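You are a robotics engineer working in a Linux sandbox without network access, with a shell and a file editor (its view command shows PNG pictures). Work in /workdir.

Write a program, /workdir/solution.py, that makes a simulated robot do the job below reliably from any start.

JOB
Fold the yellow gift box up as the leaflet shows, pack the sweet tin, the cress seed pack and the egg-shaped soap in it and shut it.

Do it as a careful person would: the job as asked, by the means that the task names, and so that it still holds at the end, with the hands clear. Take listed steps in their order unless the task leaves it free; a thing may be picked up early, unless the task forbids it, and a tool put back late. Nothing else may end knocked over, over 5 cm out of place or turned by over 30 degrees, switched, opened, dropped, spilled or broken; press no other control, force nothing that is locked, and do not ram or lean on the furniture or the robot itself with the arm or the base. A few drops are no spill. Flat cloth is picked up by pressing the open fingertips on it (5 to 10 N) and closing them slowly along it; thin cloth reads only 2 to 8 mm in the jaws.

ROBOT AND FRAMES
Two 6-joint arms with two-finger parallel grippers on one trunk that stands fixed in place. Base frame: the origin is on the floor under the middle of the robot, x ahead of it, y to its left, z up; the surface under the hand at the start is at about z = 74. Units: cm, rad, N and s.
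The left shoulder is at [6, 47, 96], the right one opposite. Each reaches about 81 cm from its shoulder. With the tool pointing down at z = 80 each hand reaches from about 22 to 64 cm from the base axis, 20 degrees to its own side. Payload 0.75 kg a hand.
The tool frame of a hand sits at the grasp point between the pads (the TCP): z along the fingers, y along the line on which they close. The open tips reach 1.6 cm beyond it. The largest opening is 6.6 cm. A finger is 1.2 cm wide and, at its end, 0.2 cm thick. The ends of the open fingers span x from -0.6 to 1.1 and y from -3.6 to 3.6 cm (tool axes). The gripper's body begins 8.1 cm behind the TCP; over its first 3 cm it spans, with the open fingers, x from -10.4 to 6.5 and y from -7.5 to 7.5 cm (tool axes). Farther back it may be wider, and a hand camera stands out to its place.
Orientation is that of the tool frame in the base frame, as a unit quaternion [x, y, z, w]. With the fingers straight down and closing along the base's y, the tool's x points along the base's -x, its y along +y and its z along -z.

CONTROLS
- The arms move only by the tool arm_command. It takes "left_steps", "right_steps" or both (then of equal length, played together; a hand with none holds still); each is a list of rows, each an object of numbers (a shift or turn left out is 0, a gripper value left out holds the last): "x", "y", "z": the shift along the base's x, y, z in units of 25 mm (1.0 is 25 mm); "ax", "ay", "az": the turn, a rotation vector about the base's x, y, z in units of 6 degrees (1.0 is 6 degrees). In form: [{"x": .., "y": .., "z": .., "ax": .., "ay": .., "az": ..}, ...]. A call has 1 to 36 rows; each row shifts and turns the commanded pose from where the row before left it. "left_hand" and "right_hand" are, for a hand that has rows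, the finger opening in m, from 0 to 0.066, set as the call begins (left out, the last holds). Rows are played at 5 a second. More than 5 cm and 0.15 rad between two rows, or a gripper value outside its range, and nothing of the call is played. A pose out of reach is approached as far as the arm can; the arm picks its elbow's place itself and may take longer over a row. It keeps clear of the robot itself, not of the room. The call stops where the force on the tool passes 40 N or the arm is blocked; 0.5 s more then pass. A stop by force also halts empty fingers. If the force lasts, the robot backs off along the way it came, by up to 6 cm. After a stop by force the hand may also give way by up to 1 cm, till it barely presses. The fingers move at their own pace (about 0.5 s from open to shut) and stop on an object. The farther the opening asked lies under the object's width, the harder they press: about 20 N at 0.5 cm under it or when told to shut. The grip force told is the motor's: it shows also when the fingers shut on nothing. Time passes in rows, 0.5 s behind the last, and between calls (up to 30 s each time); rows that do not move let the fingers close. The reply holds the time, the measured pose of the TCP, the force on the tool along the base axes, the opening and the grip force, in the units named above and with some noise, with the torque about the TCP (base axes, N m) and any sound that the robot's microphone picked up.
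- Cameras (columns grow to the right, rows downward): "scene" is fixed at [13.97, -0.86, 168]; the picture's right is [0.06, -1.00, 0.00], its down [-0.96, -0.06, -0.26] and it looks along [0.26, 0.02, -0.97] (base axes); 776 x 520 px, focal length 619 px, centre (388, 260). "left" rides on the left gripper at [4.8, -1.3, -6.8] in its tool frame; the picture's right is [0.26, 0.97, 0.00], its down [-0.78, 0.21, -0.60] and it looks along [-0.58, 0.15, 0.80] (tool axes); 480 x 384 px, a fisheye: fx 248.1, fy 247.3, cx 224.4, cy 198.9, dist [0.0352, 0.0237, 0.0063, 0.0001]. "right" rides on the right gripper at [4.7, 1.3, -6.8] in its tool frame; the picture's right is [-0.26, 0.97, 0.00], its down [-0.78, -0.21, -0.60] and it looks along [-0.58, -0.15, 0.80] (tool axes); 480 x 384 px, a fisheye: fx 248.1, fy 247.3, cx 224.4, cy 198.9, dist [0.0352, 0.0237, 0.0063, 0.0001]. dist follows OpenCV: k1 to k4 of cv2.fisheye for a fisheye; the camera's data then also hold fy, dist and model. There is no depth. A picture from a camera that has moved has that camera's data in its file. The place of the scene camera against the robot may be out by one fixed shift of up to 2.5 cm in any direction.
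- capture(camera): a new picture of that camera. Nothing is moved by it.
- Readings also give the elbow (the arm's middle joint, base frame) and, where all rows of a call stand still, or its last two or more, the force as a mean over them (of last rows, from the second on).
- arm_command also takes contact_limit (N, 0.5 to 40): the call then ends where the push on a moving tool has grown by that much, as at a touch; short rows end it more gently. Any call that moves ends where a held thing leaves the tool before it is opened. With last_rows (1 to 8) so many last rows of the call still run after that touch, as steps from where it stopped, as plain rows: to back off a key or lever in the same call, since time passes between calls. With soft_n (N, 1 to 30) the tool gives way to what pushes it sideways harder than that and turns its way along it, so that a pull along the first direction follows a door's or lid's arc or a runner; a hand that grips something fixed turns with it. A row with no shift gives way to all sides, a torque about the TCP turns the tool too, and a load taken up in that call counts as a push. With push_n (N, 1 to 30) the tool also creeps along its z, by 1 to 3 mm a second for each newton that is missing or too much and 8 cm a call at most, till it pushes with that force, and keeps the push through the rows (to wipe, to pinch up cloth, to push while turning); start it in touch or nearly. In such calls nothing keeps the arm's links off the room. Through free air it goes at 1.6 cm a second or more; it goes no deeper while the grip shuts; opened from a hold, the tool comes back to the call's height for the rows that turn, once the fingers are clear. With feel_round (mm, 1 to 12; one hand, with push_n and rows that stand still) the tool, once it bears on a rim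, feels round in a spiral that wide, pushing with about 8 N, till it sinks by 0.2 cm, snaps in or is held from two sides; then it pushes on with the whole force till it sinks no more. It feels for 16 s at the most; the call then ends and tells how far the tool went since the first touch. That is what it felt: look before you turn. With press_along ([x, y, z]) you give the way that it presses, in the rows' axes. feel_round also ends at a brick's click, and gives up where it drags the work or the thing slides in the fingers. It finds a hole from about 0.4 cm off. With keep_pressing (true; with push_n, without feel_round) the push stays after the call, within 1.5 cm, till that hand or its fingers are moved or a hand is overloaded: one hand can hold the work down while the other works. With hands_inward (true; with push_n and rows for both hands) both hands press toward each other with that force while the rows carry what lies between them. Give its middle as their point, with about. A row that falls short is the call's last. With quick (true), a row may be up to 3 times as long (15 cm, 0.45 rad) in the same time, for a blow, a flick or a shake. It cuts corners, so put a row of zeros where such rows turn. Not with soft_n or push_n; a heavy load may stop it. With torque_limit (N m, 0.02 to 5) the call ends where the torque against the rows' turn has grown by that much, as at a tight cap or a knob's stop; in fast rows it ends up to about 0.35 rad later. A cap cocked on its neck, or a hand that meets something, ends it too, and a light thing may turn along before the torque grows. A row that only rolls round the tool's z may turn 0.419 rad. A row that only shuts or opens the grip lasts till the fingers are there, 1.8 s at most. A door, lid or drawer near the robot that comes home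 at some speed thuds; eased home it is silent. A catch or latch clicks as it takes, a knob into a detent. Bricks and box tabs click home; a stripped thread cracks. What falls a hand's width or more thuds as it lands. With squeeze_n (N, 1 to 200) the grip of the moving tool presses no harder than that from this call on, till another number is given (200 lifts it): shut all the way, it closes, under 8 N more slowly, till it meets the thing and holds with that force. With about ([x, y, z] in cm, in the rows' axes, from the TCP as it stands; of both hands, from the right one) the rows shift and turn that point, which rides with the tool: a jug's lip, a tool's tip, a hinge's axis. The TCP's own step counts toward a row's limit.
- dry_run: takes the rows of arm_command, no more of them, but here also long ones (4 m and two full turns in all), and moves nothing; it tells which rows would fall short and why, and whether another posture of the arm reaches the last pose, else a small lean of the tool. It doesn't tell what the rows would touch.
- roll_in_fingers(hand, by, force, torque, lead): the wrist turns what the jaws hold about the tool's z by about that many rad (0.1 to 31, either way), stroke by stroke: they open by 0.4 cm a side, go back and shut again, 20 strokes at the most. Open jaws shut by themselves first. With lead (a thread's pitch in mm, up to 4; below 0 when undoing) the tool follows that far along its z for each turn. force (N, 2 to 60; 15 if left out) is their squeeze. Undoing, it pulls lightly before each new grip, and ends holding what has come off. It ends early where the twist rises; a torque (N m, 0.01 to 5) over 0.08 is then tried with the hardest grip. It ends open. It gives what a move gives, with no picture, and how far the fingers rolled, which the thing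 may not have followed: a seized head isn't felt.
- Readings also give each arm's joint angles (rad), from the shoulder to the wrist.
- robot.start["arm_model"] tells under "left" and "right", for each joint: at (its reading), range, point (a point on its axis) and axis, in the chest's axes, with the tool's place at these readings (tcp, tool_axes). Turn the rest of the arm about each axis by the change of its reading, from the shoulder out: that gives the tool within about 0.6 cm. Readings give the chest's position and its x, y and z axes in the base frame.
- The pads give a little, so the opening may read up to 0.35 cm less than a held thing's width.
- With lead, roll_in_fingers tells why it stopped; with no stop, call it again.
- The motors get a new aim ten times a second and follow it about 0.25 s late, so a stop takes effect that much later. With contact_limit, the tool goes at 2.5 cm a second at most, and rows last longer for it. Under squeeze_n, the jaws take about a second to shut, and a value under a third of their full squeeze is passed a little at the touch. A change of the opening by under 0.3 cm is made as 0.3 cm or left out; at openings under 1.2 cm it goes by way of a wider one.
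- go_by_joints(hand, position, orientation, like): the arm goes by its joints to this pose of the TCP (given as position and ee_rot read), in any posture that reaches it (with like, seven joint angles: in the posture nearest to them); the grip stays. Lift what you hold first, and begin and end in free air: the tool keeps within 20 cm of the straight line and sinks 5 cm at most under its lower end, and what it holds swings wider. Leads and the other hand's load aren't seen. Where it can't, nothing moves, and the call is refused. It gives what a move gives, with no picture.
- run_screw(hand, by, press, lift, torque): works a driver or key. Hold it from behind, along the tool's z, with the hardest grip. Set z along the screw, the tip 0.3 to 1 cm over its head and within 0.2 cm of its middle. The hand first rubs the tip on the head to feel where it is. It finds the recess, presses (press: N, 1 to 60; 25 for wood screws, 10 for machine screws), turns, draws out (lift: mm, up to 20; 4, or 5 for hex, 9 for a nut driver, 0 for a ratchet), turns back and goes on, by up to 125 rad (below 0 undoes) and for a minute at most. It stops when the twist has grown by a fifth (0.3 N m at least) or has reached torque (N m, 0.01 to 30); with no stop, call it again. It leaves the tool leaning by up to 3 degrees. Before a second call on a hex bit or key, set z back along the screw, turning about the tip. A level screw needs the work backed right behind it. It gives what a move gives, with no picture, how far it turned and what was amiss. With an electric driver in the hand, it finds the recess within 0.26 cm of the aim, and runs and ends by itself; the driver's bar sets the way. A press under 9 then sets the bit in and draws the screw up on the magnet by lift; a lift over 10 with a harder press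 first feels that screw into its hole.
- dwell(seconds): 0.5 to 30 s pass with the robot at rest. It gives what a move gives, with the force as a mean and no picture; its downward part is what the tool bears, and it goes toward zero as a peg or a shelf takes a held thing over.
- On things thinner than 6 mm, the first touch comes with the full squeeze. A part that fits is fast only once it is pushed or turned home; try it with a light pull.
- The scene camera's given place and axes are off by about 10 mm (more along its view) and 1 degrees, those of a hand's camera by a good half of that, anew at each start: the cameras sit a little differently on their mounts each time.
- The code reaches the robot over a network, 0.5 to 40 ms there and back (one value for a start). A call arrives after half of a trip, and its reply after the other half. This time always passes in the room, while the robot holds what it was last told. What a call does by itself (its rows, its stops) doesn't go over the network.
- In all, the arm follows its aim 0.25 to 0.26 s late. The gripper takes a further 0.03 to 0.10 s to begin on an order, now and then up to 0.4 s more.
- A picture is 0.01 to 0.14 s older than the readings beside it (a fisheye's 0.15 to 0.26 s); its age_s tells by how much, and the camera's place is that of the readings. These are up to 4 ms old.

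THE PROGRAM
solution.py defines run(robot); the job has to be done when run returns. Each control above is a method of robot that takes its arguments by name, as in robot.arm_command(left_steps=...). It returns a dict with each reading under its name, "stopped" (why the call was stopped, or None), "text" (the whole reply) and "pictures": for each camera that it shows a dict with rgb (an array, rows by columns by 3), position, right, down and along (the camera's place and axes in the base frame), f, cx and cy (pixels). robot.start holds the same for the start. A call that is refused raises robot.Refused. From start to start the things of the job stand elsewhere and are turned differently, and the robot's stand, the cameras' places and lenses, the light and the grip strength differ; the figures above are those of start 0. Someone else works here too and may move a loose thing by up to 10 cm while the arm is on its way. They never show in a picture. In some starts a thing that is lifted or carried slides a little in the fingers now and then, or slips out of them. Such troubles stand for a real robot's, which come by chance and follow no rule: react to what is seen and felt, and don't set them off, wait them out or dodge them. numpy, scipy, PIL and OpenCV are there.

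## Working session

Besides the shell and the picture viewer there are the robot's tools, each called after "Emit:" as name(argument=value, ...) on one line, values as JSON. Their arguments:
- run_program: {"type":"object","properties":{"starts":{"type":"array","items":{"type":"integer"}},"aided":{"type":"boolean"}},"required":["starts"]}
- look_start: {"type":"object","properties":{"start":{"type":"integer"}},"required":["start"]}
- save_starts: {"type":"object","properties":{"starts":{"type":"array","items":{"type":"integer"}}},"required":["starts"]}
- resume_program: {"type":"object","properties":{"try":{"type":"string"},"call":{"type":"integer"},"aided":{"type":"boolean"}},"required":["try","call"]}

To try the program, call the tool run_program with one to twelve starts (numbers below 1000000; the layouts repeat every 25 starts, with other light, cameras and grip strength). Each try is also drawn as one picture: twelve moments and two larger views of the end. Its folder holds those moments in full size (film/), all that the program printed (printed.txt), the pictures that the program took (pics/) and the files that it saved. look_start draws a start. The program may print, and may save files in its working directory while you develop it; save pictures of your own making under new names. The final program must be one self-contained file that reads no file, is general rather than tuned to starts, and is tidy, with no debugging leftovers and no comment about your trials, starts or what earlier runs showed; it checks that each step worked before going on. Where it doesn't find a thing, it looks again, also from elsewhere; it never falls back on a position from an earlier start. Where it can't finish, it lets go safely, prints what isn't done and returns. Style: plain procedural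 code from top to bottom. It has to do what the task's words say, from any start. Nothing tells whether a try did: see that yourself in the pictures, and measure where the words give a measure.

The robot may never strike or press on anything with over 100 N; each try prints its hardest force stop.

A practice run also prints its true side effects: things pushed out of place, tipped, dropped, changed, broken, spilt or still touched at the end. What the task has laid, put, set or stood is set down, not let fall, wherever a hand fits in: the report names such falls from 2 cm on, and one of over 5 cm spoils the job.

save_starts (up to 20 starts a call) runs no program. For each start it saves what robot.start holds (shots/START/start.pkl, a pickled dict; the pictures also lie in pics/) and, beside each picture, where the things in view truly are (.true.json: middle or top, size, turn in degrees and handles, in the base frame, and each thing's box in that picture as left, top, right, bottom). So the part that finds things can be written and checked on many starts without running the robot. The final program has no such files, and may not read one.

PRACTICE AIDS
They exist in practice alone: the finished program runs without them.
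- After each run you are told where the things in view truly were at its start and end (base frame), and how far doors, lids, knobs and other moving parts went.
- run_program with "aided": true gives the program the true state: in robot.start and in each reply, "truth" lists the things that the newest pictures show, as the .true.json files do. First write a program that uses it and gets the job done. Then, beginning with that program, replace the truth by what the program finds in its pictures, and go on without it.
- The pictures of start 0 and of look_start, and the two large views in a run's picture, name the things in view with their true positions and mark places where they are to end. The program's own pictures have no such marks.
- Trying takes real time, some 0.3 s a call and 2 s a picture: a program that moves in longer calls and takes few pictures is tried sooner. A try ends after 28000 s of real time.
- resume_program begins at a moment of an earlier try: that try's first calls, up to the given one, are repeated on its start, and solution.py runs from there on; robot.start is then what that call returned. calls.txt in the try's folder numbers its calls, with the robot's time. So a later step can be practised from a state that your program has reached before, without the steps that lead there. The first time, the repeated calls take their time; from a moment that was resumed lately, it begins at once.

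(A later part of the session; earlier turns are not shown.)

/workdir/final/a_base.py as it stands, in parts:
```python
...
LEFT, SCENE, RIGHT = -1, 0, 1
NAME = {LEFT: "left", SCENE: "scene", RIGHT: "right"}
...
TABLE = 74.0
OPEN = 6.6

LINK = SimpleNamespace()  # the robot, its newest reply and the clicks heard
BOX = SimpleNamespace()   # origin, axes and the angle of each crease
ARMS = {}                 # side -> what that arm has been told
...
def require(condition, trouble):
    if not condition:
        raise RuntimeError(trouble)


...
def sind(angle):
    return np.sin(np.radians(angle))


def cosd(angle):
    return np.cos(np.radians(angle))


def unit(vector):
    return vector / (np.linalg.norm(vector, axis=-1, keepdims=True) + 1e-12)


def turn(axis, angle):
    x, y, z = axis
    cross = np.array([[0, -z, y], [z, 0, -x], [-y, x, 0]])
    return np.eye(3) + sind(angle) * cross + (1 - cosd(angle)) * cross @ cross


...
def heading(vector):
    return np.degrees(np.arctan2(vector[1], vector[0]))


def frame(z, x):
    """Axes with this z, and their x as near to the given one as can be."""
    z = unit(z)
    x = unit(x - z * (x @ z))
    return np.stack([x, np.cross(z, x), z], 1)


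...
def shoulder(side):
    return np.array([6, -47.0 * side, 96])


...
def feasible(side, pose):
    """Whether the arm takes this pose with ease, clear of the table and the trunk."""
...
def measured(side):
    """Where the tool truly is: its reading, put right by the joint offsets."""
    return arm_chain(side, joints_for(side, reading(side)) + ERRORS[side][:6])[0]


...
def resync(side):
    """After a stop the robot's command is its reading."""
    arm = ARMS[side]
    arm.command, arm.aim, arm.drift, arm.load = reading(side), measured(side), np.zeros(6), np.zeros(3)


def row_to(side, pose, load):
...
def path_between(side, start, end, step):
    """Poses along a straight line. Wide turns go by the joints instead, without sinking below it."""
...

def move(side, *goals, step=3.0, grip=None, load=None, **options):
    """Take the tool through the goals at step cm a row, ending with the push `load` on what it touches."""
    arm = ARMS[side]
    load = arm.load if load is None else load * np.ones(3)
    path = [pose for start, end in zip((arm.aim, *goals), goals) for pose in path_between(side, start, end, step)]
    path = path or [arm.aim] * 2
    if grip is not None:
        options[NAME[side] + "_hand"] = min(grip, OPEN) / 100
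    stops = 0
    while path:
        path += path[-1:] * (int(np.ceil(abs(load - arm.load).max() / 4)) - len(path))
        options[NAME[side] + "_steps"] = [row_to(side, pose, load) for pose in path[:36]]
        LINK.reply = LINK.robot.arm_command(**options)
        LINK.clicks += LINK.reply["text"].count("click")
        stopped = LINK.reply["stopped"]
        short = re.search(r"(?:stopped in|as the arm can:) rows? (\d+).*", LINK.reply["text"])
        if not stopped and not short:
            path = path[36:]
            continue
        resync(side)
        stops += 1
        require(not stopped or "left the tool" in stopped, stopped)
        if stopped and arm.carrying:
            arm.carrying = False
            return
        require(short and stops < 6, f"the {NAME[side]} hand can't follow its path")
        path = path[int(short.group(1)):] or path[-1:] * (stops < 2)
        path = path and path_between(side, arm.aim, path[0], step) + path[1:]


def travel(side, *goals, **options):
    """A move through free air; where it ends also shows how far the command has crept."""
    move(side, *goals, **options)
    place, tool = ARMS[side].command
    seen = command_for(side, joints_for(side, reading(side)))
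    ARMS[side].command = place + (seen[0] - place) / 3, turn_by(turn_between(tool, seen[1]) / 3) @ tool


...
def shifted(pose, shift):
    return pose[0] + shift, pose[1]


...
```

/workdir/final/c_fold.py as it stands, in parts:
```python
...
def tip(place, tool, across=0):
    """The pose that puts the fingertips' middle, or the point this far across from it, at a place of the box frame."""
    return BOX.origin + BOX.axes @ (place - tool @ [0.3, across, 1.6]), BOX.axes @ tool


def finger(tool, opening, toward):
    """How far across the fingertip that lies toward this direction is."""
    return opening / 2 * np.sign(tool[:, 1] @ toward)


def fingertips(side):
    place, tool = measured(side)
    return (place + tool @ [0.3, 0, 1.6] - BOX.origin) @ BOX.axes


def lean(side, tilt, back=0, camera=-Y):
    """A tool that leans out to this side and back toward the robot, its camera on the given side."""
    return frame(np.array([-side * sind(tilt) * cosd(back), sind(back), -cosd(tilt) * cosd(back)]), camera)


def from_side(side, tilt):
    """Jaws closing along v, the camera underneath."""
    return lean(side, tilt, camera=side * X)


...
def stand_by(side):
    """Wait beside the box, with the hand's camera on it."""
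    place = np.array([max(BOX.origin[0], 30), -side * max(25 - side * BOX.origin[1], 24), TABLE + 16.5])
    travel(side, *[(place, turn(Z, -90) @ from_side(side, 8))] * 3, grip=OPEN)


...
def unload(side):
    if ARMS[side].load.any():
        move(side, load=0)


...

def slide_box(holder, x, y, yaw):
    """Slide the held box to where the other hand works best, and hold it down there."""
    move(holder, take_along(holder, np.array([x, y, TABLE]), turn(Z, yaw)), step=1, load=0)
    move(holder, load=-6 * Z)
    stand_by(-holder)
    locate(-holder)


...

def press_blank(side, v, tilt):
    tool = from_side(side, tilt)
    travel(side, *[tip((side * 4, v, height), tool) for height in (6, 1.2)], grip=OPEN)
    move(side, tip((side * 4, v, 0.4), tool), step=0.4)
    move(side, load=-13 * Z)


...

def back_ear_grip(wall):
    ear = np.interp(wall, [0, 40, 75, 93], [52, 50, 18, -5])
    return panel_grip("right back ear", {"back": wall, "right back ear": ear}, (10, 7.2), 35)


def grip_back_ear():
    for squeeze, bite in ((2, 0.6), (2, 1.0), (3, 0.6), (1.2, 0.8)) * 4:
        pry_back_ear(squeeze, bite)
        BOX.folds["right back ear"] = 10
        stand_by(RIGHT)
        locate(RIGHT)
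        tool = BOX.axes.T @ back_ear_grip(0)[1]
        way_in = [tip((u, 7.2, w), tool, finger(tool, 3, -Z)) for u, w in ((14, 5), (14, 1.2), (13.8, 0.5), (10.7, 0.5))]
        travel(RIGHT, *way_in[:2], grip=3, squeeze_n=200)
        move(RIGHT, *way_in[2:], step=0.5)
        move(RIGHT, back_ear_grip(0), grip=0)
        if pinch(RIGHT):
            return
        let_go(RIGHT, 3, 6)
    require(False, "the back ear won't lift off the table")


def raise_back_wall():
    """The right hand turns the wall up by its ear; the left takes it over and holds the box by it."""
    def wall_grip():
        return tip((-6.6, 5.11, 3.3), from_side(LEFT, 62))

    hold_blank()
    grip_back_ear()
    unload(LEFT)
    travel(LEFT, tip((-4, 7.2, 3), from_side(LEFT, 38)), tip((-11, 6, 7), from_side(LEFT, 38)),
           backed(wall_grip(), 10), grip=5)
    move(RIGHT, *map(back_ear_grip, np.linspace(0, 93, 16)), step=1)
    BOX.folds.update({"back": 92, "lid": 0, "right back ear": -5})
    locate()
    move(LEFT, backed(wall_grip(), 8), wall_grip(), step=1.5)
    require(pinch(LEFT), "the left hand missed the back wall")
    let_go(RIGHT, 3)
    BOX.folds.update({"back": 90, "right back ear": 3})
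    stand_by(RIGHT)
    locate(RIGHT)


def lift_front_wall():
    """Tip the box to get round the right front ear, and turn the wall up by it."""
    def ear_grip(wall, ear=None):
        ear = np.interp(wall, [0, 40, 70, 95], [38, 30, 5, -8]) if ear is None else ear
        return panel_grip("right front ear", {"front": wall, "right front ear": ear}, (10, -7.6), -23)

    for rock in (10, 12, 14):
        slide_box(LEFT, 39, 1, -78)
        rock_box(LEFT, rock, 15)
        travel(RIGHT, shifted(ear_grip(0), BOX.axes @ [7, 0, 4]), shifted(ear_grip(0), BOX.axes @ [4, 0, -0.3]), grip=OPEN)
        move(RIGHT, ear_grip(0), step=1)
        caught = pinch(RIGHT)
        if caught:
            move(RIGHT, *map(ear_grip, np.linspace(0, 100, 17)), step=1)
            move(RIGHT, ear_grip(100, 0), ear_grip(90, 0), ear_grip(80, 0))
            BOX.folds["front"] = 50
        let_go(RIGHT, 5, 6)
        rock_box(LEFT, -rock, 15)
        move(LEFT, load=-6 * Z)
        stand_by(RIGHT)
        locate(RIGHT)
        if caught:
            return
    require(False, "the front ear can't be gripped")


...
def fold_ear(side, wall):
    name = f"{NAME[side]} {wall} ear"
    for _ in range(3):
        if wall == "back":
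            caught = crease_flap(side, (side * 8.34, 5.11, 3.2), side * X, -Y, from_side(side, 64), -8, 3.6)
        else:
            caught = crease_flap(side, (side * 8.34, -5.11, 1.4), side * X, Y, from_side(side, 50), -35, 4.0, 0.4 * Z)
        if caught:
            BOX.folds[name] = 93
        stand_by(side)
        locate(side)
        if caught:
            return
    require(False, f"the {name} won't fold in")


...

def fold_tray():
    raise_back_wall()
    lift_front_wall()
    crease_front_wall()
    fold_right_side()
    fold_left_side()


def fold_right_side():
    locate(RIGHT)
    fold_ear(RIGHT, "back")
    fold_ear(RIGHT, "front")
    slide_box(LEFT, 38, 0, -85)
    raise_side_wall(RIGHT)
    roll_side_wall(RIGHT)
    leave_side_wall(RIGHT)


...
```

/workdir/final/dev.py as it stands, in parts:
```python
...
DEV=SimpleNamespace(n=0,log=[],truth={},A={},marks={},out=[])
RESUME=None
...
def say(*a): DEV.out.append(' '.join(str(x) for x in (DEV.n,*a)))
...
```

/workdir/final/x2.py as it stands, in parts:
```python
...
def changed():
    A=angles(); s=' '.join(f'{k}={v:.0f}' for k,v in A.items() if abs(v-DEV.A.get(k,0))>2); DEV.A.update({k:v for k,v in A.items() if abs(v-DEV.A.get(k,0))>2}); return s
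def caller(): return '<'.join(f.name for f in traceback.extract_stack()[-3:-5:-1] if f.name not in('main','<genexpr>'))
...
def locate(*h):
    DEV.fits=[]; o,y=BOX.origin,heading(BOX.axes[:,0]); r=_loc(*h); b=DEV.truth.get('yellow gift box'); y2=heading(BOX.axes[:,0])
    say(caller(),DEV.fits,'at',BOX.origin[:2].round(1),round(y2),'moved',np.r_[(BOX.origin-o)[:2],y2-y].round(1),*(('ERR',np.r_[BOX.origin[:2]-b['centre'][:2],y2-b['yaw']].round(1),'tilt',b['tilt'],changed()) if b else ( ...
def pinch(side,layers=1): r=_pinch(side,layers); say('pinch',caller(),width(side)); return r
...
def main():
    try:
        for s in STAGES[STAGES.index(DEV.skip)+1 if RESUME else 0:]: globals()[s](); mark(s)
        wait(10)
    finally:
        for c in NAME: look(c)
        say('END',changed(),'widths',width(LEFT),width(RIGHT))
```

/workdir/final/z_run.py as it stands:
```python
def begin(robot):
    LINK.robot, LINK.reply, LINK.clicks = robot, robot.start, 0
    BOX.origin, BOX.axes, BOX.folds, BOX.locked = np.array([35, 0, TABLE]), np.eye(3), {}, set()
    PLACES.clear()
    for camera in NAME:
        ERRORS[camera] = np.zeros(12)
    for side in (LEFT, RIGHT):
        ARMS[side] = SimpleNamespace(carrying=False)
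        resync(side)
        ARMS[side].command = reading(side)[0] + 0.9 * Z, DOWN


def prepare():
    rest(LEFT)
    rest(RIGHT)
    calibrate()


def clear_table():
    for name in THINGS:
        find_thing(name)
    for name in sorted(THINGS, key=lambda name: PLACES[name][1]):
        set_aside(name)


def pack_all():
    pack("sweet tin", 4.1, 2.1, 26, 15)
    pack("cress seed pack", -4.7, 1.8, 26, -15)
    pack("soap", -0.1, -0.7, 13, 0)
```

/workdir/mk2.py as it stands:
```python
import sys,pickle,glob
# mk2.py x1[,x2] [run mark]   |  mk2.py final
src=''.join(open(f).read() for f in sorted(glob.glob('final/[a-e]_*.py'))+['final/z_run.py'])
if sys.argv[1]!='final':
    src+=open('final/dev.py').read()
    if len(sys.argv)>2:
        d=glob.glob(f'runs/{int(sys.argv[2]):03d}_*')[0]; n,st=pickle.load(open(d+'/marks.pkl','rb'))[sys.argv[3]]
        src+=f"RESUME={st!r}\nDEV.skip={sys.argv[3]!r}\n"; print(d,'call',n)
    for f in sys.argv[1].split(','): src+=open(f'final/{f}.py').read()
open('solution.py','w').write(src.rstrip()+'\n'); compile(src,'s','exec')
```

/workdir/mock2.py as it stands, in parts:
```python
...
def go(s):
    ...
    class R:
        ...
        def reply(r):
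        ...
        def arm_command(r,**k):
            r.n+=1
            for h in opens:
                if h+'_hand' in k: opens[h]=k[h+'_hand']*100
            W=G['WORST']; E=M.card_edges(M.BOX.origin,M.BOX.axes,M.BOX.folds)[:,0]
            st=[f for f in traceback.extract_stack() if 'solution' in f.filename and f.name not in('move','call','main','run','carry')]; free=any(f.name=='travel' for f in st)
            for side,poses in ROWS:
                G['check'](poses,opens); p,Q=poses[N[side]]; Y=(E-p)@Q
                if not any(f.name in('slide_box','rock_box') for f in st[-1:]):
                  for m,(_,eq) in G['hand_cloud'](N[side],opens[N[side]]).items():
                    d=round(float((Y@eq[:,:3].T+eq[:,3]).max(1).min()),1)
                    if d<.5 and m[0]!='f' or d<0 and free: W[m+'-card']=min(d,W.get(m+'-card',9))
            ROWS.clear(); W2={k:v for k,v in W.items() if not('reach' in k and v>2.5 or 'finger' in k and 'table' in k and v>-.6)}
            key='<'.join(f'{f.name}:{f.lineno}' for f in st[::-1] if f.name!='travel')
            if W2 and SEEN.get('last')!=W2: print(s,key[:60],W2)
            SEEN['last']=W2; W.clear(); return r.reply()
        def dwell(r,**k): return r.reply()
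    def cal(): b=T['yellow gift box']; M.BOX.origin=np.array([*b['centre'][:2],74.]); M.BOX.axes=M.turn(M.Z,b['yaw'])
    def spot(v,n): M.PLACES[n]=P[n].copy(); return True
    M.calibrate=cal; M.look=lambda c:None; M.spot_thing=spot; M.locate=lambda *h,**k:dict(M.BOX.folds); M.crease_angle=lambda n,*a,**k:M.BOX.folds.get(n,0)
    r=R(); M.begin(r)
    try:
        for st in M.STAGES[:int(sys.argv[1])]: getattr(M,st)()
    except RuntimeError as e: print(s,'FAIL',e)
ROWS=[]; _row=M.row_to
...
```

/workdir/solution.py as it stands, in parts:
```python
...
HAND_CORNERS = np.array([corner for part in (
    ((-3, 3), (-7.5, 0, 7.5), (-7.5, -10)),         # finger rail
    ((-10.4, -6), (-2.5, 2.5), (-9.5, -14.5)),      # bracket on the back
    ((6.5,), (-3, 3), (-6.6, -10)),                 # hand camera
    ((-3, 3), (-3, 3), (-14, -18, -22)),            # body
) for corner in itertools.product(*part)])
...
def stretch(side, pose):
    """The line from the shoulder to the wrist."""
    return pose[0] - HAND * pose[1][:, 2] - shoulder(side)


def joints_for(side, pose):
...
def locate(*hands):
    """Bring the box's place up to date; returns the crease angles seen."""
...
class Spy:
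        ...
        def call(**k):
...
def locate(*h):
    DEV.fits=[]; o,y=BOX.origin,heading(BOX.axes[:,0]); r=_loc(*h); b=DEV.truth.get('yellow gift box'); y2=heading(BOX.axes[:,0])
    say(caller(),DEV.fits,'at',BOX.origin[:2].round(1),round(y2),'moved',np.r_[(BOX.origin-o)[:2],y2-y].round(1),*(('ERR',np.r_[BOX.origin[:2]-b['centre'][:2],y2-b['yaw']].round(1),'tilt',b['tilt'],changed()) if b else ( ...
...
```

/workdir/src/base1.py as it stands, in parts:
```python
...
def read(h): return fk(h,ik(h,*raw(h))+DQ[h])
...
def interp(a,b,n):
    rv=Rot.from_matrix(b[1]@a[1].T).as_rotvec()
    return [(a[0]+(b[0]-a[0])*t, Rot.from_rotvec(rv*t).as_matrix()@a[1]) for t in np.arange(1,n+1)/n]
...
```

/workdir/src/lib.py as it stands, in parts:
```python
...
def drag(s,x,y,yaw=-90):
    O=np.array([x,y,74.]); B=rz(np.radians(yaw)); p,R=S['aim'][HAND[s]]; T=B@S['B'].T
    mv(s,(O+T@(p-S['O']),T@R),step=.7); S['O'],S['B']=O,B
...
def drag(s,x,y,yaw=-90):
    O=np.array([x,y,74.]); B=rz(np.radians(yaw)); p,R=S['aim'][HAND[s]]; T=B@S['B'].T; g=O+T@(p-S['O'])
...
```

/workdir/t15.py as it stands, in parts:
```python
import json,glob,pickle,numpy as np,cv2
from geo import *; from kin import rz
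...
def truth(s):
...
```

```bash
cd /workdir
python - <<'E'
s=open('final/a_base.py').read()
a=s.index('def move(side'); b=s.index('def travel(')
s=s[:a]+'''def send(paths, loads, **options):
    """Play one call. Tells in which row it ended early, or 0 if it ran through."""
    for side, path in paths.items():
        options[NAME[side] + "_steps"] = [row_to(side, pose, loads[side]) for pose in path]
    LINK.reply = LINK.robot.arm_command(**options)
    LINK.clicks += LINK.reply["text"].count("click")
    short = re.search(r"(?:stopped in|as the arm can:) rows? (\\d+)", LINK.reply["text"])
    if not short and not LINK.reply["stopped"]:
        return 0
    for side in paths:
        resync(side)
    return int(short.group(1)) if short else 36


def move(side, *goals, step=3.0, grip=None, load=None, **options):
    """Take the tool through the goals at step cm a row, ending with the push `load` on what it touches."""
    arm = ARMS[side]
    load = arm.load if load is None else load * np.ones(3)
    path = [pose for start, end in zip((arm.aim, *goals), goals) for pose in path_between(side, start, end, step)]
    path = path or [arm.aim] * 2
    if grip is not None:
        options[NAME[side] + "_hand"] = min(grip, OPEN) / 100
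    stops = 0
    while path:
        path += path[-1:] * (int(np.ceil(abs(load - arm.load).max() / 4)) - len(path))
        row = send({side: path[:36]}, {side: load}, **options)
        if not row:
            path = path[36:]
            continue
        stopped, stops = LINK.reply["stopped"], stops + 1
        require(not stopped or "left the tool" in stopped, stopped)
        require(stops < 6, f"the {NAME[side]} hand can't follow its path")
        if stopped and arm.carrying:
            arm.carrying = False
            return
        path = path[row:] or path[-1:] * (stops < 2)
        path = path and path_between(side, arm.aim, path[0], step) + path[1:]


'''+s[b:]
open('final/a_base.py','w').write(s)
s=open('final/c_fold.py').read()
a=s.index('def press_blank('); b=s.index('def back_ear_grip(')
s=s[:a]+'''def press_blank(side, u, tilt, opening, force):
    tool = from_side(side, tilt)
    travel(side, *[tip((side * u, 7.2, height), tool) for height in (6, 1.2)], grip=opening)
    move(side, tip((side * u, 7.2, 0.35), tool), step=0.4)
    move(side, load=-force * Z)


def lift_off(side):
    unload(side)
    move(side, shifted(ARMS[side].aim, 3 * Z))
    stand_by(side)


def drag_blank(origin, yaw):
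    """Slide and turn the flat blank with a fingertip on each back ear."""
    paths = {LEFT: [], RIGHT: []}
    for side in paths:
        press_blank(side, 10, 22, 0, 6)
    spin = (yaw - heading(BOX.axes[:, 0]) + 180) % 360 - 180
    count = int(min(6 + np.linalg.norm(origin - BOX.origin) + abs(spin) / 4, 36))
    for share in np.linspace(0, 1, count):
        change, middle = turn(Z, share * spin), BOX.origin + share * (origin - BOX.origin)
        for side, path in paths.items():
            place, tool = ARMS[side].aim
            path.append((middle + change @ (place - BOX.origin), change @ tool))
    send(paths, {side: 3 * unit(path[-1][0] - path[0][0]) - 6 * Z for side, path in paths.items()})
    BOX.origin, BOX.axes = origin, turn(Z, yaw)
    for side in paths:
        lift_off(side)


def hold_blank():
    """Draw the blank to the middle, square to the robot, and hold it down with the left hand."""
    goal = np.array([28.5, -6, TABLE])
    stand_by(LEFT)
    stand_by(RIGHT)
    for _ in range(8):
        locate(LEFT, RIGHT)
        if np.linalg.norm(BOX.origin - goal) > 3 or abs(heading(BOX.axes[:, 0]) + 90) > 6:
            drag_blank(goal, -90)
            continue
        press_blank(LEFT, 4, 38, OPEN, 13)
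        locate(RIGHT)
        if np.linalg.norm(fingertips(LEFT)[:2] - [-4, 7.2]) < 1:
            return
        lift_off(LEFT)
    require(False, "the blank won't slide into place")


def pry_back_ear(tilt, bite):
    """Catch the right back ear's edge with a closing fingertip and bend it up off the table."""
    tool = lean(RIGHT, tilt)
    above, near, pressed = (tip((13.42, 7.2, height), tool, finger(tool, OPEN, X)) for height in (3, 1, -0.3))
    travel(RIGHT, above, near, grip=OPEN)
    move(RIGHT, pressed, step=0.4)
    move(RIGHT, grip=4)
    radius, outer = 4.62 - bite, finger(tool, 4, X)
    move(RIGHT, *[tip((8.34 + radius * cosd(angle), 7.2, radius * sind(angle)), tool, outer)
                  for angle in np.linspace(-5, 55, 10)], step=0.5)
    move(RIGHT, tip((14, 7.2, 4), tool, outer), tip((14, 7.2, 7), tool, outer), grip=OPEN)


'''+s[b:]
s=s.replace('''    for squeeze, bite in ((2, 0.6), (2, 1.0), (3, 0.6), (1.2, 0.8)) * 4:
        pry_back_ear(squeeze, bite)''','''    for tilt, bite in ((13, 1.4), (16, 1.4), (10, 1.8)) * 4:
        pry_back_ear(tilt, bite)''')
open('final/c_fold.py','w').write(s)
E
cat > tt.py <<'E'
from solution import *
# does the inner finger stay clear of the rising ear?
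for t in (10,13,16):
  for a in (0,15,30,45,55):
    p=np.array([4.62*cosd(a),4.62*sind(a)]); q=p+4*np.array([-cosd(t),sind(t)]); print(t,a,q.round(1),end=' | ')
  print()
E
python tt.py; python mk2.py x2 && python mock2.py 3 $(seq 0 24) | grep -v "rail-table': 1.1" | cut -c1-200
```

```text
10 0 [0.7 0.7] | 10 15 [0.5 1.9] | 10 30 [0.1 3. ] | 10 45 [-0.7  4. ] | 10 55 [-1.3  4.5] | 
13 0 [0.7 0.9] | 13 15 [0.6 2.1] | 13 30 [0.1 3.2] | 13 45 [-0.6  4.2] | 13 55 [-1.2  4.7] | 
16 0 [0.8 1.1] | 16 15 [0.6 2.3] | 16 30 [0.2 3.4] | 16 45 [-0.6  4.4] | 16 55 [-1.2  4.9] | 
2 send:209<pick_up:1038<set_aside:1087<clear_table:1227 {'l reach': 2.42}
2 send:209<press_blank:714<drag_blank:729<hold_blank:751<raise {'r reach': 1.61, 'r q2': 0.08}
2 send:209<press_blank:715<drag_blank:729<hold_blank:751<raise {'r q2': 0.06, 'r reach': 1.74}
2 send:209<drag_blank:737<hold_blank:751<raise_back_wall:801 {'r q2': 0.06, 'r reach': 1.74, 'hands': (-1.1, 'ld405', 'rd405')}
3 send:209<drag_blank:737<hold_blank:751<raise_back_wall:801 {'hands': (1.2, 'rd405', 'ld405')}
4 send:209<drag_blank:737<hold_blank:751<raise_back_wall:801 {'hands': (1.5, 'ld405', 'rd405')}
5 send:209<drag_blank:737<hold_blank:751<raise_back_wall:801 {'hands': (-2.1, 'rd405', 'ld405')}
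8 send:209<drag_blank:737<hold_blank:751<raise_back_wall:801 {'hands': (-2.5, 'ld405', 'rd405')}
9 send:209<drag_blank:737<hold_blank:751<raise_back_wall:801 {'hands': (-1.5, 'ld405', 'rd405')}
10 send:209<drag_blank:737<hold_blank:751<raise_back_wall:801 {'hands': (-1.1, 'rd405', 'ld405')}
11 send:209<drag_blank:737<hold_blank:751<raise_back_wall:801 {'hands': (0.8, 'rd405', 'ld405')}
12 send:209<press_blank:714<drag_blank:729<hold_blank:751<raise {'l reach': -10.31, 'l q2': -0.16}
12 send:209<press_blank:715<drag_blank:729<hold_blank:751<raise {'l q2': -0.18, 'l reach': -10.21}
16 send:209<press_blank:714<drag_blank:729<hold_blank:751<raise {'l reach': -2.0, 'l q2': -0.17}
16 send:209<press_blank:715<drag_blank:729<hold_blank:751<raise {'l q2': -0.18, 'l reach': -1.89}
18 send:209<drag_blank:737<hold_blank:751<raise_back_wall:801 {'hands': (0.4, 'rd405', 'ld405')}
19 send:209<rest:270<prepare:1218 {'l reach': 2.03}
19 send:209<press_blank:714<drag_blank:729<hold_blank:751<raise {'l reach': -1.83, 'l q2': -0.17}
19 send:209<press_blank:715<drag_blank:729<hold_blank:751<raise {'l q2': -0.18, 'l reach': -1.71}
21 send:209<drag_blank:737<hold_blank:751<raise_back_wall:801 {'hands': (-2.4, 'ld405', 'rd405')}
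```

```bash
cd /workdir && python - <<'E'
s=open('final/c_fold.py').read()
a=s.index('def press_blank('); b=s.index('def lift_off(')
s=s[:a]+'''def on_blank(side, u, tilt):
    return tip((side * u, 7.2, 0.35), from_side(side, tilt))


def press(side, pose, opening, force):
    travel(side, shifted(pose, 6 * Z), shifted(pose, 0.8 * Z), grip=opening)
    move(side, pose, step=0.4)
    move(side, load=-force * Z)


'''+s[b:]
a=s.index('def drag_blank('); b=s.index('def hold_blank(')
s=s[:a]+'''def drag_blank(origin, yaw):
    """Slide the flat blank with a fingertip on each back ear that is in reach; it takes two to turn it."""
    poses = {side: on_blank(side, 10, 26) for side in (LEFT, RIGHT) if feasible(side, on_blank(side, 10, 26))}
    require(poses, "the blank is out of reach")
    for side, pose in poses.items():
        press(side, pose, 0, 6)
    shift, spin = origin - BOX.origin, (yaw - heading(BOX.axes[:, 0])) * (len(poses) - 1)
    shares = np.linspace(0, 1, int(min(6 + np.linalg.norm(shift) + abs(spin) / 4, 36)))
    paths = {side: [(BOX.origin + t * shift + turn(Z, t * spin) @ (place - BOX.origin), turn(Z, t * spin) @ tool)
                    for t in shares] for side, (place, tool) in poses.items()}
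    send(paths, {side: 3 * unit(path[-1][0] - path[0][0]) - 6 * Z for side, path in paths.items()})
    BOX.origin, BOX.axes = origin, turn(Z, spin) @ BOX.axes
    for side in poses:
        lift_off(side)


'''+s[b:]
s=s.replace("press_blank(LEFT, 4, 38, OPEN, 13)","press(LEFT, on_blank(LEFT, 4, 38), OPEN, 13)")
open('final/c_fold.py','w').write(s)
s=open('mock2.py').read()
s=s.replace("            for side,poses in ROWS:","""            if 'left_steps' in k and 'right_steps' in k:
                n=len(ROWS)//2; ROWS[:]=[(a[0],{'left':a[1]['left'],'right':b[1]['right']}) for a,b in zip(ROWS[:n],ROWS[n:])]
            for side,poses in ROWS:""").replace("('move','call',","('move','send','call',")
open('mock2.py','w').write(s)
E
python mk2.py x2 && python mock2.py 3 $(seq 0 24) | grep -v "rail-table': 1.1" | cut -c1-200; python -c "
from t15 import truth
print([(s,*[round(a) for a in truth(s)['yellow gift box']['centre'][:2]],round(truth(s)['yellow gift box']['yaw'])) for s in range(25)])"
```

```text
2 pick_up:1039<set_aside:1088<clear_table:1228 {'l reach': 2.42}
5 FAIL the blank is out of reach
6 FAIL the blank won't slide into place
9 FAIL the blank won't slide into place
12 drag_blank:738<hold_blank:752<raise_back_wall:802 {'r q5lo': 0.14}
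12 lift_off:724<drag_blank:741<hold_blank:752<raise_back_wall:8 {'r q5lo': 0.15}
12 FAIL the blank won't slide into place
16 FAIL the blank is out of reach
18 FAIL the blank won't slide into place
19 rest:270<prepare:1219 {'l reach': 2.03}
22 FAIL the blank won't slide into place
23 FAIL the blank won't slide into place
[(0, 34, -4, -106), (1, 29, -13, -67), (2, 37, 16, -91), (3, 37, 3, -74), (4, 36, 2, -95), (5, 34, 8, -125), (6, 34, 1, -111), (7, 36, -10, -76), (8, 35, 16, -99), (9, 30, 7, -111), (10, 24, 9, -98), (11, 37, 4, -99), (12, 40, -17, -116), (13, 40, -10, -64), (14, 34, -13, -58), (15, 36, -3, -89), (16, 38, -5, -121), (17, 36, 0, -85), (18, 34, 4, -114), (19, 38, -18, -93), (20, 32, -8, -87), (21, 35, 10, -109), (22, 31, -1, -111), (23, 31, -10, -106), (24, 34, -8, -98)]
```

```bash
cd /workdir && python - <<'E'
s=open('final/c_fold.py').read()
a=s.index('def on_blank('); b=s.index('def press(')
s=s[:a]+s[b:]
a=s.index('def drag_blank('); b=s.index('def hold_blank(')
s=s[:a]+'''def drag_blank(origin, yaw):
    """Slide the flat blank with a fingertip on each back ear that is in reach; it takes two to turn it."""
    def on_ear(side, shift, spin):
        place = BOX.origin + shift + turn(Z, spin) @ BOX.axes @ [side * 10, 7.2, 0.35]
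        away = (place - shoulder(side)) * [1, 1, 0]
        tilt = np.interp(np.linalg.norm(away), [52, 64], [12, 36])
        tool = frame(sind(tilt) * unit(away) - cosd(tilt) * Z, -side * Y)
        return place - tool @ FINGERTIP, tool

    hands = [side for side in (LEFT, RIGHT) if feasible(side, on_ear(side, 0, 0))]
    require(hands, "the blank is out of reach")
    for side in hands:
        press(side, on_ear(side, 0, 0), 0, 6)
    shift, spin = origin - BOX.origin, (yaw - heading(BOX.axes[:, 0])) * (len(hands) - 1)
    shares = np.linspace(0, 1, int(min(6 + np.linalg.norm(shift) + abs(spin) / 4, 36)))
    paths = {side: [on_ear(side, share * shift, share * spin) for share in shares] for side in hands}
    send(paths, {side: 3 * unit(path[-1][0] - path[0][0]) - 6 * Z for side, path in paths.items()})
    BOX.origin, BOX.axes = origin, turn(Z, spin) @ BOX.axes
    for side in hands:
        lift_off(side)


'''+s[b:]
s=s.replace("on_blank(LEFT, 4, 38)","tip((-4, 7.2, 0.4), from_side(LEFT, 38))").replace("tool @ [0.3, across, 1.6]","tool @ (FINGERTIP + across * Y)").replace("tool @ [0.3, 0, 1.6]","tool @ FINGERTIP")
open('final/c_fold.py','w').write(s)
s=open('final/a_base.py').read()
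s=s.replace("OPEN = 6.6\n","OPEN = 6.6\nFINGERTIP = np.array([0.3, 0, 1.6])  # in the tool's axes\n")
open('final/a_base.py','w').write(s)
E
python mk2.py x2 && python mock2.py 3 $(seq 0 24) | grep -v "rail-table': 1.1" | cut -c1-200
```

```text
1 drag_blank:741<hold_blank:755<raise_back_wall:805 {'hands': (1.8, 'rd405', 'ld405')}
2 pick_up:1042<set_aside:1091<clear_table:1231 {'l reach': 2.42}
3 drag_blank:741<hold_blank:755<raise_back_wall:805 {'hands': (1.9, 'rd405', 'ld405')}
5 drag_blank:741<hold_blank:755<raise_back_wall:805 {'hands': (1.3, 'ld405', 'rd405')}
6 press:714<drag_blank:737<hold_blank:755<raise_back_wall:805 {'hands': (1.7, 'ld405', 'rd405')}
6 press:716<drag_blank:737<hold_blank:755<raise_back_wall:805 {'hands': (1.8, 'ld405', 'rd405')}
9 press:714<drag_blank:737<hold_blank:755<raise_back_wall:805 {'hands': (1.4, 'ld405', 'rd405')}
9 press:715<drag_blank:737<hold_blank:755<raise_back_wall:805 {'hands': (1.6, 'rd405', 'ld405')}
9 press:716<drag_blank:737<hold_blank:755<raise_back_wall:805 {'hands': (1.6, 'ld405', 'rd405')}
9 drag_blank:741<hold_blank:755<raise_back_wall:805 {'hands': (1.3, 'ld405', 'rd405')}
11 drag_blank:741<hold_blank:755<raise_back_wall:805 {'hands': (1.9, 'ld405', 'rd405')}
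14 drag_blank:741<hold_blank:755<raise_back_wall:805 {'hands': (1.8, 'rd405', 'ld405')}
16 FAIL the blank won't slide into place
18 press:714<drag_blank:737<hold_blank:755<raise_back_wall:805 {'hands': (1.6, 'ld405', 'rd405')}
18 press:715<drag_blank:737<hold_blank:755<raise_back_wall:805 {'hands': (2.0, 'rd405', 'ld405')}
18 drag_blank:741<hold_blank:755<raise_back_wall:805 {'hands': (1.4, 'ld405', 'rd405')}
19 rest:271<prepare:1222 {'l reach': 2.03}
21 drag_blank:741<hold_blank:755<raise_back_wall:805 {'hands': (1.5, 'ld405', 'rd405')}
22 press:714<drag_blank:737<hold_blank:755<raise_back_wall:805 {'hands': (1.7, 'ld405', 'rd405')}
22 press:715<drag_blank:737<hold_blank:755<raise_back_wall:805 {'hands': (1.6, 'ld405', 'rd405')}
22 press:716<drag_blank:737<hold_blank:755<raise_back_wall:805 {'hands': (1.7, 'ld405', 'rd405')}
```

```bash
cd /workdir && cat > tt.py <<'E'
from solution import *
np.set_printoptions(precision=2,suppress=True,linewidth=200)
def on_ear(side):
        place = BOX.origin + BOX.axes @ [side * 10, 7.2, 0.35]
        away = (place - shoulder(side)) * [1, 1, 0]
        tilt = np.interp(np.linalg.norm(away), [52, 64], [16, 36])
        tool = frame(sind(tilt) * unit(away) - cosd(tilt) * Z, -side * Y)
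        return place - tool @ FINGERTIP, tool
for x,y,yaw in ((38,-5,-121),(28.5,-6,-121),(28.5,-6,-128),(28.5,-6,-55),(28.5,-6,-90),(24,9,-98)):
    BOX.origin,BOX.axes=np.array([x,y,74.]),turn(Z,yaw)
    for s in (-1,1):
        p=on_ear(s); c=p[0]+HAND_CORNERS@p[1].T; print(x,y,yaw,s,feasible(s,p),joints_for(s,p),np.linalg.norm(stretch(s,p)).round(1),(c[:,2].min()-74).round(1),np.maximum(c[:,0]-18,c[:,2]-83).min().round(1))
E
python tt.py
```

```text
38 -5 -121 -1 False [ 0.83  0.91  1.3  -0.01  0.31 -0.84] 51.7 3.3 18.6
38 -5 -121 1 True [ 0.74  0.53  1.95 -0.    0.38 -0.85] 38.7 6.5 11.2
28.5 -6 -121 -1 True [ 0.96  0.81  1.44 -0.    0.41 -0.66] 49.2 4.5 11.2
28.5 -6 -121 1 False [ 0.89  0.39  2.25 -0.01  0.22 -0.69] 31.4 6.4 2.0
28.5 -6 -128 -1 True [ 0.97  0.83  1.41 -0.01  0.38 -0.67] 49.8 4.1 11.5
28.5 -6 -128 1 False [ 0.92  0.38  2.28 -0.01  0.2  -0.66] 30.5 6.4 0.8
28.5 -6 -55 -1 False [ 1.07  0.58  1.86 -0.    0.43 -0.52] 40.9 6.3 1.8
28.5 -6 -55 1 True [ 0.83  0.66  1.68 -0.    0.52 -0.76] 44.6 6.4 12.5
28.5 -6 -90 -1 True [ 0.97  0.7   1.59 -0.    0.56 -0.62] 46.4 6.3 8.3
28.5 -6 -90 1 True [ 0.81  0.5   2.02 -0.    0.35 -0.77] 37.2 6.4 8.0
24 9 -98 -1 False [ 0.84  0.43  2.16 -0.01  0.27 -0.75] 33.6 6.4 4.9
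24 9 -98 1 True [ 1.09  0.68  1.65 -0.    0.54 -0.5 ] 45.3 6.3 2.7
```

```bash
cd /workdir && python - <<'E'
s=open('final/c_fold.py').read()
s=s.replace("[52, 64], [12, 36])","[46, 64], [3, 30])").replace("cosd(tilt) * Z, -side * Y)","cosd(tilt) * Z, -X)")
s=s.replace("    shift, spin = origin - BOX.origin, (yaw - heading(BOX.axes[:, 0])) * (len(hands) - 1)\n","""    shift, spin = origin - BOX.origin, yaw - heading(BOX.axes[:, 0])
    if len(hands) == 1:
        shift, spin = 0.7 * shift, 0
""").replace("BOX.origin, BOX.axes = origin, turn(Z, spin) @ BOX.axes","BOX.origin, BOX.axes = BOX.origin + shift, turn(Z, spin) @ BOX.axes")
open('final/c_fold.py','w').write(s)
E
python mk2.py x2 && python mock2.py 3 $(seq 0 24) | grep -v "rail-table': 1.1" | cut -c1-200
```

```text
2 pick_up:1044<set_aside:1093<clear_table:1233 {'l reach': 2.42}
19 rest:271<prepare:1224 {'l reach': 2.03}
```

```bash
cd /workdir && python - <<'E'
s=open('final/c_fold.py').read()
s=s.replace('''def slide_box(holder, x, y, yaw):''','''def bear_down(side, force):
    """Lower the hand until the box that it holds stands on the table, and keep it pressed there."""
    arm = ARMS[side]
    for _ in range(6):
        before = measured(side)[0][2]
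        move(side, shifted(arm.aim, -0.25 * Z), load=-force * Z)
        arm.aim = shifted(arm.aim, (measured(side)[0] - arm.aim[0]) * Z)
        if before - arm.aim[0][2] < 0.15:
            return


def slide_box(holder, x, y, yaw):''')
s=s.replace("    move(holder, load=-6 * Z)\n","    bear_down(holder, 5)\n").replace("        move(LEFT, load=-6 * Z)\n","        bear_down(LEFT, 5)\n")
s=s.replace('''np.linspace(0, 93, 16)), step=1)
''','''np.linspace(0, 93, 16)), step=1)
    bear_down(RIGHT, 2)
''')
s=s.replace("from_side(side, 50), -35, 4.0","from_side(side, 50), -48, 4.0")
a=s.index('def fold_tray('); b=s.index('def fold_right_side(')
s=s[:a]+s[b:]
open('final/c_fold.py','w').write(s)
s=open('final/x2.py').read()
s=s.replace("'tilt',b['tilt'],changed()) if b","'tilt',b['tilt'],changed(),'seenF%.0f'%r['front'] if 'front' in r and 'front' not in BOX.locked else '') if b")
s=s.replace("STAGES=","""_bd=bear_down
def bear_down(side,f): a=fingertips(side); n=DEV.n; _bd(side,f); say('bear',caller(),DEV.n-n,a,fingertips(side))
STAGES=""")
s=s.replace("for s in STAGES[STAGES.index(DEV.skip)+1 if RESUME else 0:]","for s in STAGES[STAGES.index(DEV.skip)+1 if RESUME else 0:]")
open('final/x2.py','w').write(s)
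E
python mk2.py x2 && python mock2.py 10 12 | grep -v "rail-table': 1.1" | cut -c1-200
```

```text
12 bear_down:695<bear_down:1300<raise_back_wall:824 {'r cube-table': 1.21}
12 bear_down:695<bear_down:1300<raise_back_wall:824 {'r cube-table': 0.96}
12 bear_down:695<bear_down:1300<raise_back_wall:824 {'r cube-table': 0.71}
12 bear_down:695<bear_down:1300<raise_back_wall:824 {'r cube-table': 0.46}
12 bear_down:695<bear_down:1300<raise_back_wall:824 {'r cube-table': 0.21}
12 bear_down:695<bear_down:1300<slide_box:704<lift_front_wall:8 {'l cube-table': 1.18}
12 bear_down:695<bear_down:1300<slide_box:704<lift_front_wall:8 {'l cube-table': 0.93}
12 bear_down:695<bear_down:1300<slide_box:704<lift_front_wall:8 {'l cube-table': 0.68}
12 bear_down:695<bear_down:1300<slide_box:704<lift_front_wall:8 {'l cube-table': 0.43, 'cube-card': 0.3}
12 bear_down:695<bear_down:1300<slide_box:704<lift_front_wall:8 {'l cube-table': 0.18, 'cube-card': 0.1}
12 stand_by:660<slide_box:705<lift_front_wall:842 {'l cube-table': 0.18}
12 rock_box:712<lift_front_wall:843 {'l cube-table': -0.13}
12 rock_box:712<lift_front_wall:852 {'l cube-table': -0.04}
12 bear_down:695<bear_down:1300<lift_front_wall:853 {'l cube-table': -0.07, 'cube-card': -0.1}
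12 bear_down:695<bear_down:1300<lift_front_wall:853 {'l cube-table': -0.32, 'cube-card': -0.2}
12 bear_down:695<bear_down:1300<lift_front_wall:853 {'l cube-table': -0.57, 'cube-card': -0.4}
12 bear_down:695<bear_down:1300<lift_front_wall:853 {'l cube-table': -0.82, 'd405-card': 0.4, 'cube-card': -0.6}
12 bear_down:695<bear_down:1300<lift_front_wall:853 {'l cube-table': -1.07, 'd405-card': 0.3, 'cube-card': -0.9}
12 bear_down:695<bear_down:1300<lift_front_wall:853 {'l cube-table': -1.32, 'd405-card': 0.2, 'cube-card': -0.9}
12 stand_by:660<lift_front_wall:854 {'l cube-table': -1.32}
12 crease_front_wall:868 {'l cube-table': -1.32, 'r rail-trunk': 1.87}
12 crease_front_wall:870 {'l cube-table': -1.32}
12 crease_flap:886<fold_ear:899<fold_right_side:985 {'l cube-table': -1.32, 'r cube-table': 1.22}
12 stand_by:660<fold_ear:904<fold_right_side:985 {'l cube-table': -1.32}
12 bear_down:695<bear_down:1300<slide_box:704<fold_right_side:9 {'l cube-table': -1.57, 'd405-card': 0.1, 'cube-card': -0.9}
12 bear_down:695<bear_down:1300<slide_box:704<fold_right_side:9 {'l finger-1-table': -0.73, 'l finger1-table': -0.73, 'l cube-table': -1.82, 'd405-card': -0.0, 'cube-card': -1.0}
12 bear_down:695<bear_down:1300<slide_box:704<fold_right_side:9 {'l finger-1-table': -0.98, 'l finger1-table': -0.98, 'l cube-table': -2.07, 'd405-card': -0.1, 'cube-card': -1.0}
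12 bear_down:695<bear_down:1300<slide_box:704<fold_right_side:9 {'l finger-1-table': -1.48, 'l finger1-table': -1.48, 'l rail-table': 0.94, 'l cube-table': -2.57, 'd405-card': -0.4, 'cube-card': -1.0}
12 bear_down:695<bear_down:1300<slide_box:704<fold_right_side:9 {'l finger-1-table': -1.73, 'l finger1-table': -1.73, 'l rail-table': 0.69, 'l cube-table': -2.82, 'd405-card': -0.5, 'cube-card': -1.0}
12 stand_by:660<slide_box:705<fold_right_side:987 {'l finger-1-table': -1.73, 'l finger1-table': -1.73, 'l rail-table': 0.69, 'l cube-table': -2.82}
12 rock_box:712<raise_side_wall:921<fold_right_side:988 {'l finger-1-table': -1.23, 'l finger1-table': -1.23, 'l rail-table': 0.57, 'l cube-table': -3.02}
12 raise_side_wall:922<fold_right_side:988 {'l finger-1-table': -0.73, 'l finger1-table': -0.73, 'l rail-table': 0.57, 'l cube-table': -3.02}
12 rock_box:712<raise_side_wall:924<fold_right_side:988 {'l finger-1-table': -1.73, 'l finger1-table': -1.73, 'l rail-table': 0.63, 'l cube-table': -2.93}
12 raise_side_wall:925<fold_right_side:988 {'l finger-1-table': -1.73, 'l finger1-table': -1.73, 'l rail-table': 0.69, 'l cube-table': -2.82, 'd405-card': -0.5, 'cube-card': -1.0}
12 raise_side_wall:926<fold_right_side:988 {'l finger-1-table': -1.73, 'l finger1-table': -1.73, 'l rail-table': 0.69, 'l cube-table': -2.82}
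12 hold_right_wall:975<fold_left_side:994 {'l finger-1-table': -1.73, 'l finger1-table': -1.73, 'l rail-table': 0.69, 'l cube-table': -2.82, 'finger1-card': -0.1}
12 pinch:665<pinch:1289<hold_right_wall:976<fold_left_side:994 {'l finger-1-table': -1.73, 'l finger1-table': -1.73, 'l rail-table': 0.69, 'l cube-table': -2.82}
12 unload:672<let_go:676<let_go:1298<fold_left_side:995 {'l finger-1-table': -1.73, 'l finger1-table': -1.73, 'l rail-table': 0.69, 'l cube-table': -2.82, 'd405-card': -0.5, 'cube-card': -1.0}
12 let_go:678<let_go:1298<fold_left_side:995 {'l finger-1-table': -1.73, 'l finger1-table': -1.73, 'l rail-table': 0.69, 'l cube-table': -2.82, 'd405-card': -0.5, 'cube-card': -1.1}
12 crease_flap:886<fold_ear:899<fold_left_side:999 {'l cube-table': 1.22}
12 bear_down:695<bear_down:1300<slide_box:704<fold_left_side:10 {'r finger-1-table': -0.69, 'r finger1-table': -0.69}
12 bear_down:695<bear_down:1300<slide_box:704<fold_left_side:10 {'r finger-1-table': -0.94, 'r finger1-table': -0.94}
12 bear_down:695<bear_down:1300<slide_box:704<fold_left_side:10 {'r finger-1-table': -1.19, 'r finger1-table': -1.19}
12 bear_down:695<bear_down:1300<slide_box:704<fold_left_side:10 {'r finger-1-table': -1.44, 'r finger1-table': -1.44}
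12 rock_box:712<raise_side_wall:921<fold_left_side:1003 {'r finger-1-table': -1.43, 'r finger1-table': -1.41}
12 raise_side_wall:922<fold_left_side:1003 {'r finger-1-table': -1.4, 'r finger1-table': -1.36}
12 rock_box:712<raise_side_wall:924<fold_left_side:1003 {'r finger-1-table': -1.44, 'r finger1-table': -1.44}
12 roll_side_wall:948<fold_left_side:1004 {'r finger-1-table': -1.44, 'r finger1-table': -1.44, 'hands': (1.8, 'lrail', 'rrail')}
12 roll_side_wall:952<fold_left_side:1004 {'r finger-1-table': -1.44, 'r finger1-table': -1.44, 'hands': (0.9, 'lrail', 'rrail')}
12 roll_side_wall:952<fold_left_side:1004 {'r finger-1-table': -1.44, 'r finger1-table': -1.44, 'hands': (0.6, 'rrail', 'lrail')}
12 roll_side_wall:952<fold_left_side:1004 {'r finger-1-table': -1.44, 'r finger1-table': -1.44, 'hands': (0.6, 'lrail', 'rrail')}
12 roll_side_wall:952<fold_left_side:1004 {'r finger-1-table': -1.44, 'r finger1-table': -1.44, 'hands': (1.0, 'lrail', 'rrail')}
12 rock:945<roll_side_wall:954<fold_left_side:1004 {'r finger-1-table': -1.44, 'r finger1-table': -1.44, 'hands': (1.5, 'rrail', 'lrail')}
12 rock:945<roll_side_wall:954<fold_left_side:1004 {'r finger-1-table': -1.44, 'r finger1-table': -1.44, 'hands': (1.8, 'rrail', 'lrail')}
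12 rock:945<roll_side_wall:954<fold_left_side:1004 {'r finger-1-table': -1.44, 'r finger1-table': -1.44}
12 rock:945<roll_side_wall:954<fold_left_side:1004 {'r finger-1-table': -1.44, 'r finger1-table': -1.44, 'hands': (1.5, 'rrail', 'lrail')}
12 rock:945<roll_side_wall:954<fold_left_side:1004 {'r finger-1-table': -1.44, 'r finger1-table': -1.44, 'hands': (0.8, 'lrail', 'rrail')}
12 rock:945<roll_side_wall:954<fold_left_side:1004 {'r finger-1-table': -1.44, 'r finger1-table': -1.44, 'hands': (0.2, 'lrail', 'rrail')}
12 rock:945<roll_side_wall:954<fold_left_side:1004 {'r finger-1-table': -1.44, 'r finger1-table': -1.44, 'hands': (-0.2, 'rrail', 'lrail')}
12 rock:945<roll_side_wall:954<fold_left_side:1004 {'r finger-1-table': -1.44, 'r finger1-table': -1.44, 'hands': (-0.6, 'lrail', 'rrail')}
12 let_go:678<let_go:1298<fold_left_side:1005 {'r finger-1-table': -1.44, 'r finger1-table': -1.44, 'hands': (-0.6, 'lrail', 'rrail'), 'r cube-trunk': 1.61}
12 stand_by:660<fold_left_side:1006 {'hands': (1.9, 'rfinger1', 'lrail')}
12 hold_right_wall:975<fold_lid_flaps:1173 {'finger1-card': -0.2}
12 shut_lid:1208 {'rail-card': 0.1}
12 shut_lid:1209 {'rail-card': -1.2}
12 shut_lid:1210 {'rail-card': -0.9}
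12 lift_off:732<shut_lid:1211 {'rail-card': -1.0}
12 stand_by:660<lift_off:733<shut_lid:1211 {'finger1-card': -1.4}
```

```bash
cd /workdir && sed -i 's/M.calibrate=cal;/M.calibrate=cal; M.bear_down=lambda *a:None;/' mock2.py && python mock2.py 7 12 | grep -v "rail-table': 1.1\|roll_side" | cut -c1-160 | head; python mk2.py x2
```

```text
12 crease_front_wall:868 {'r rail-trunk': 1.87}
12 crease_flap:886<fold_ear:899<fold_right_side:985 {'r cube-table': 1.22}
12 hold_right_wall:975<fold_left_side:994 {'finger1-card': -0.1}
12 crease_flap:886<fold_ear:899<fold_left_side:999 {'l cube-table': 1.22}
12 let_go:678<let_go:1298<fold_left_side:1005 {'hands': (1.0, 'lbody', 'rrail')}
12 stand_by:660<fold_left_side:1006 {'hands': (1.5, 'lbody', 'rrail')}
```

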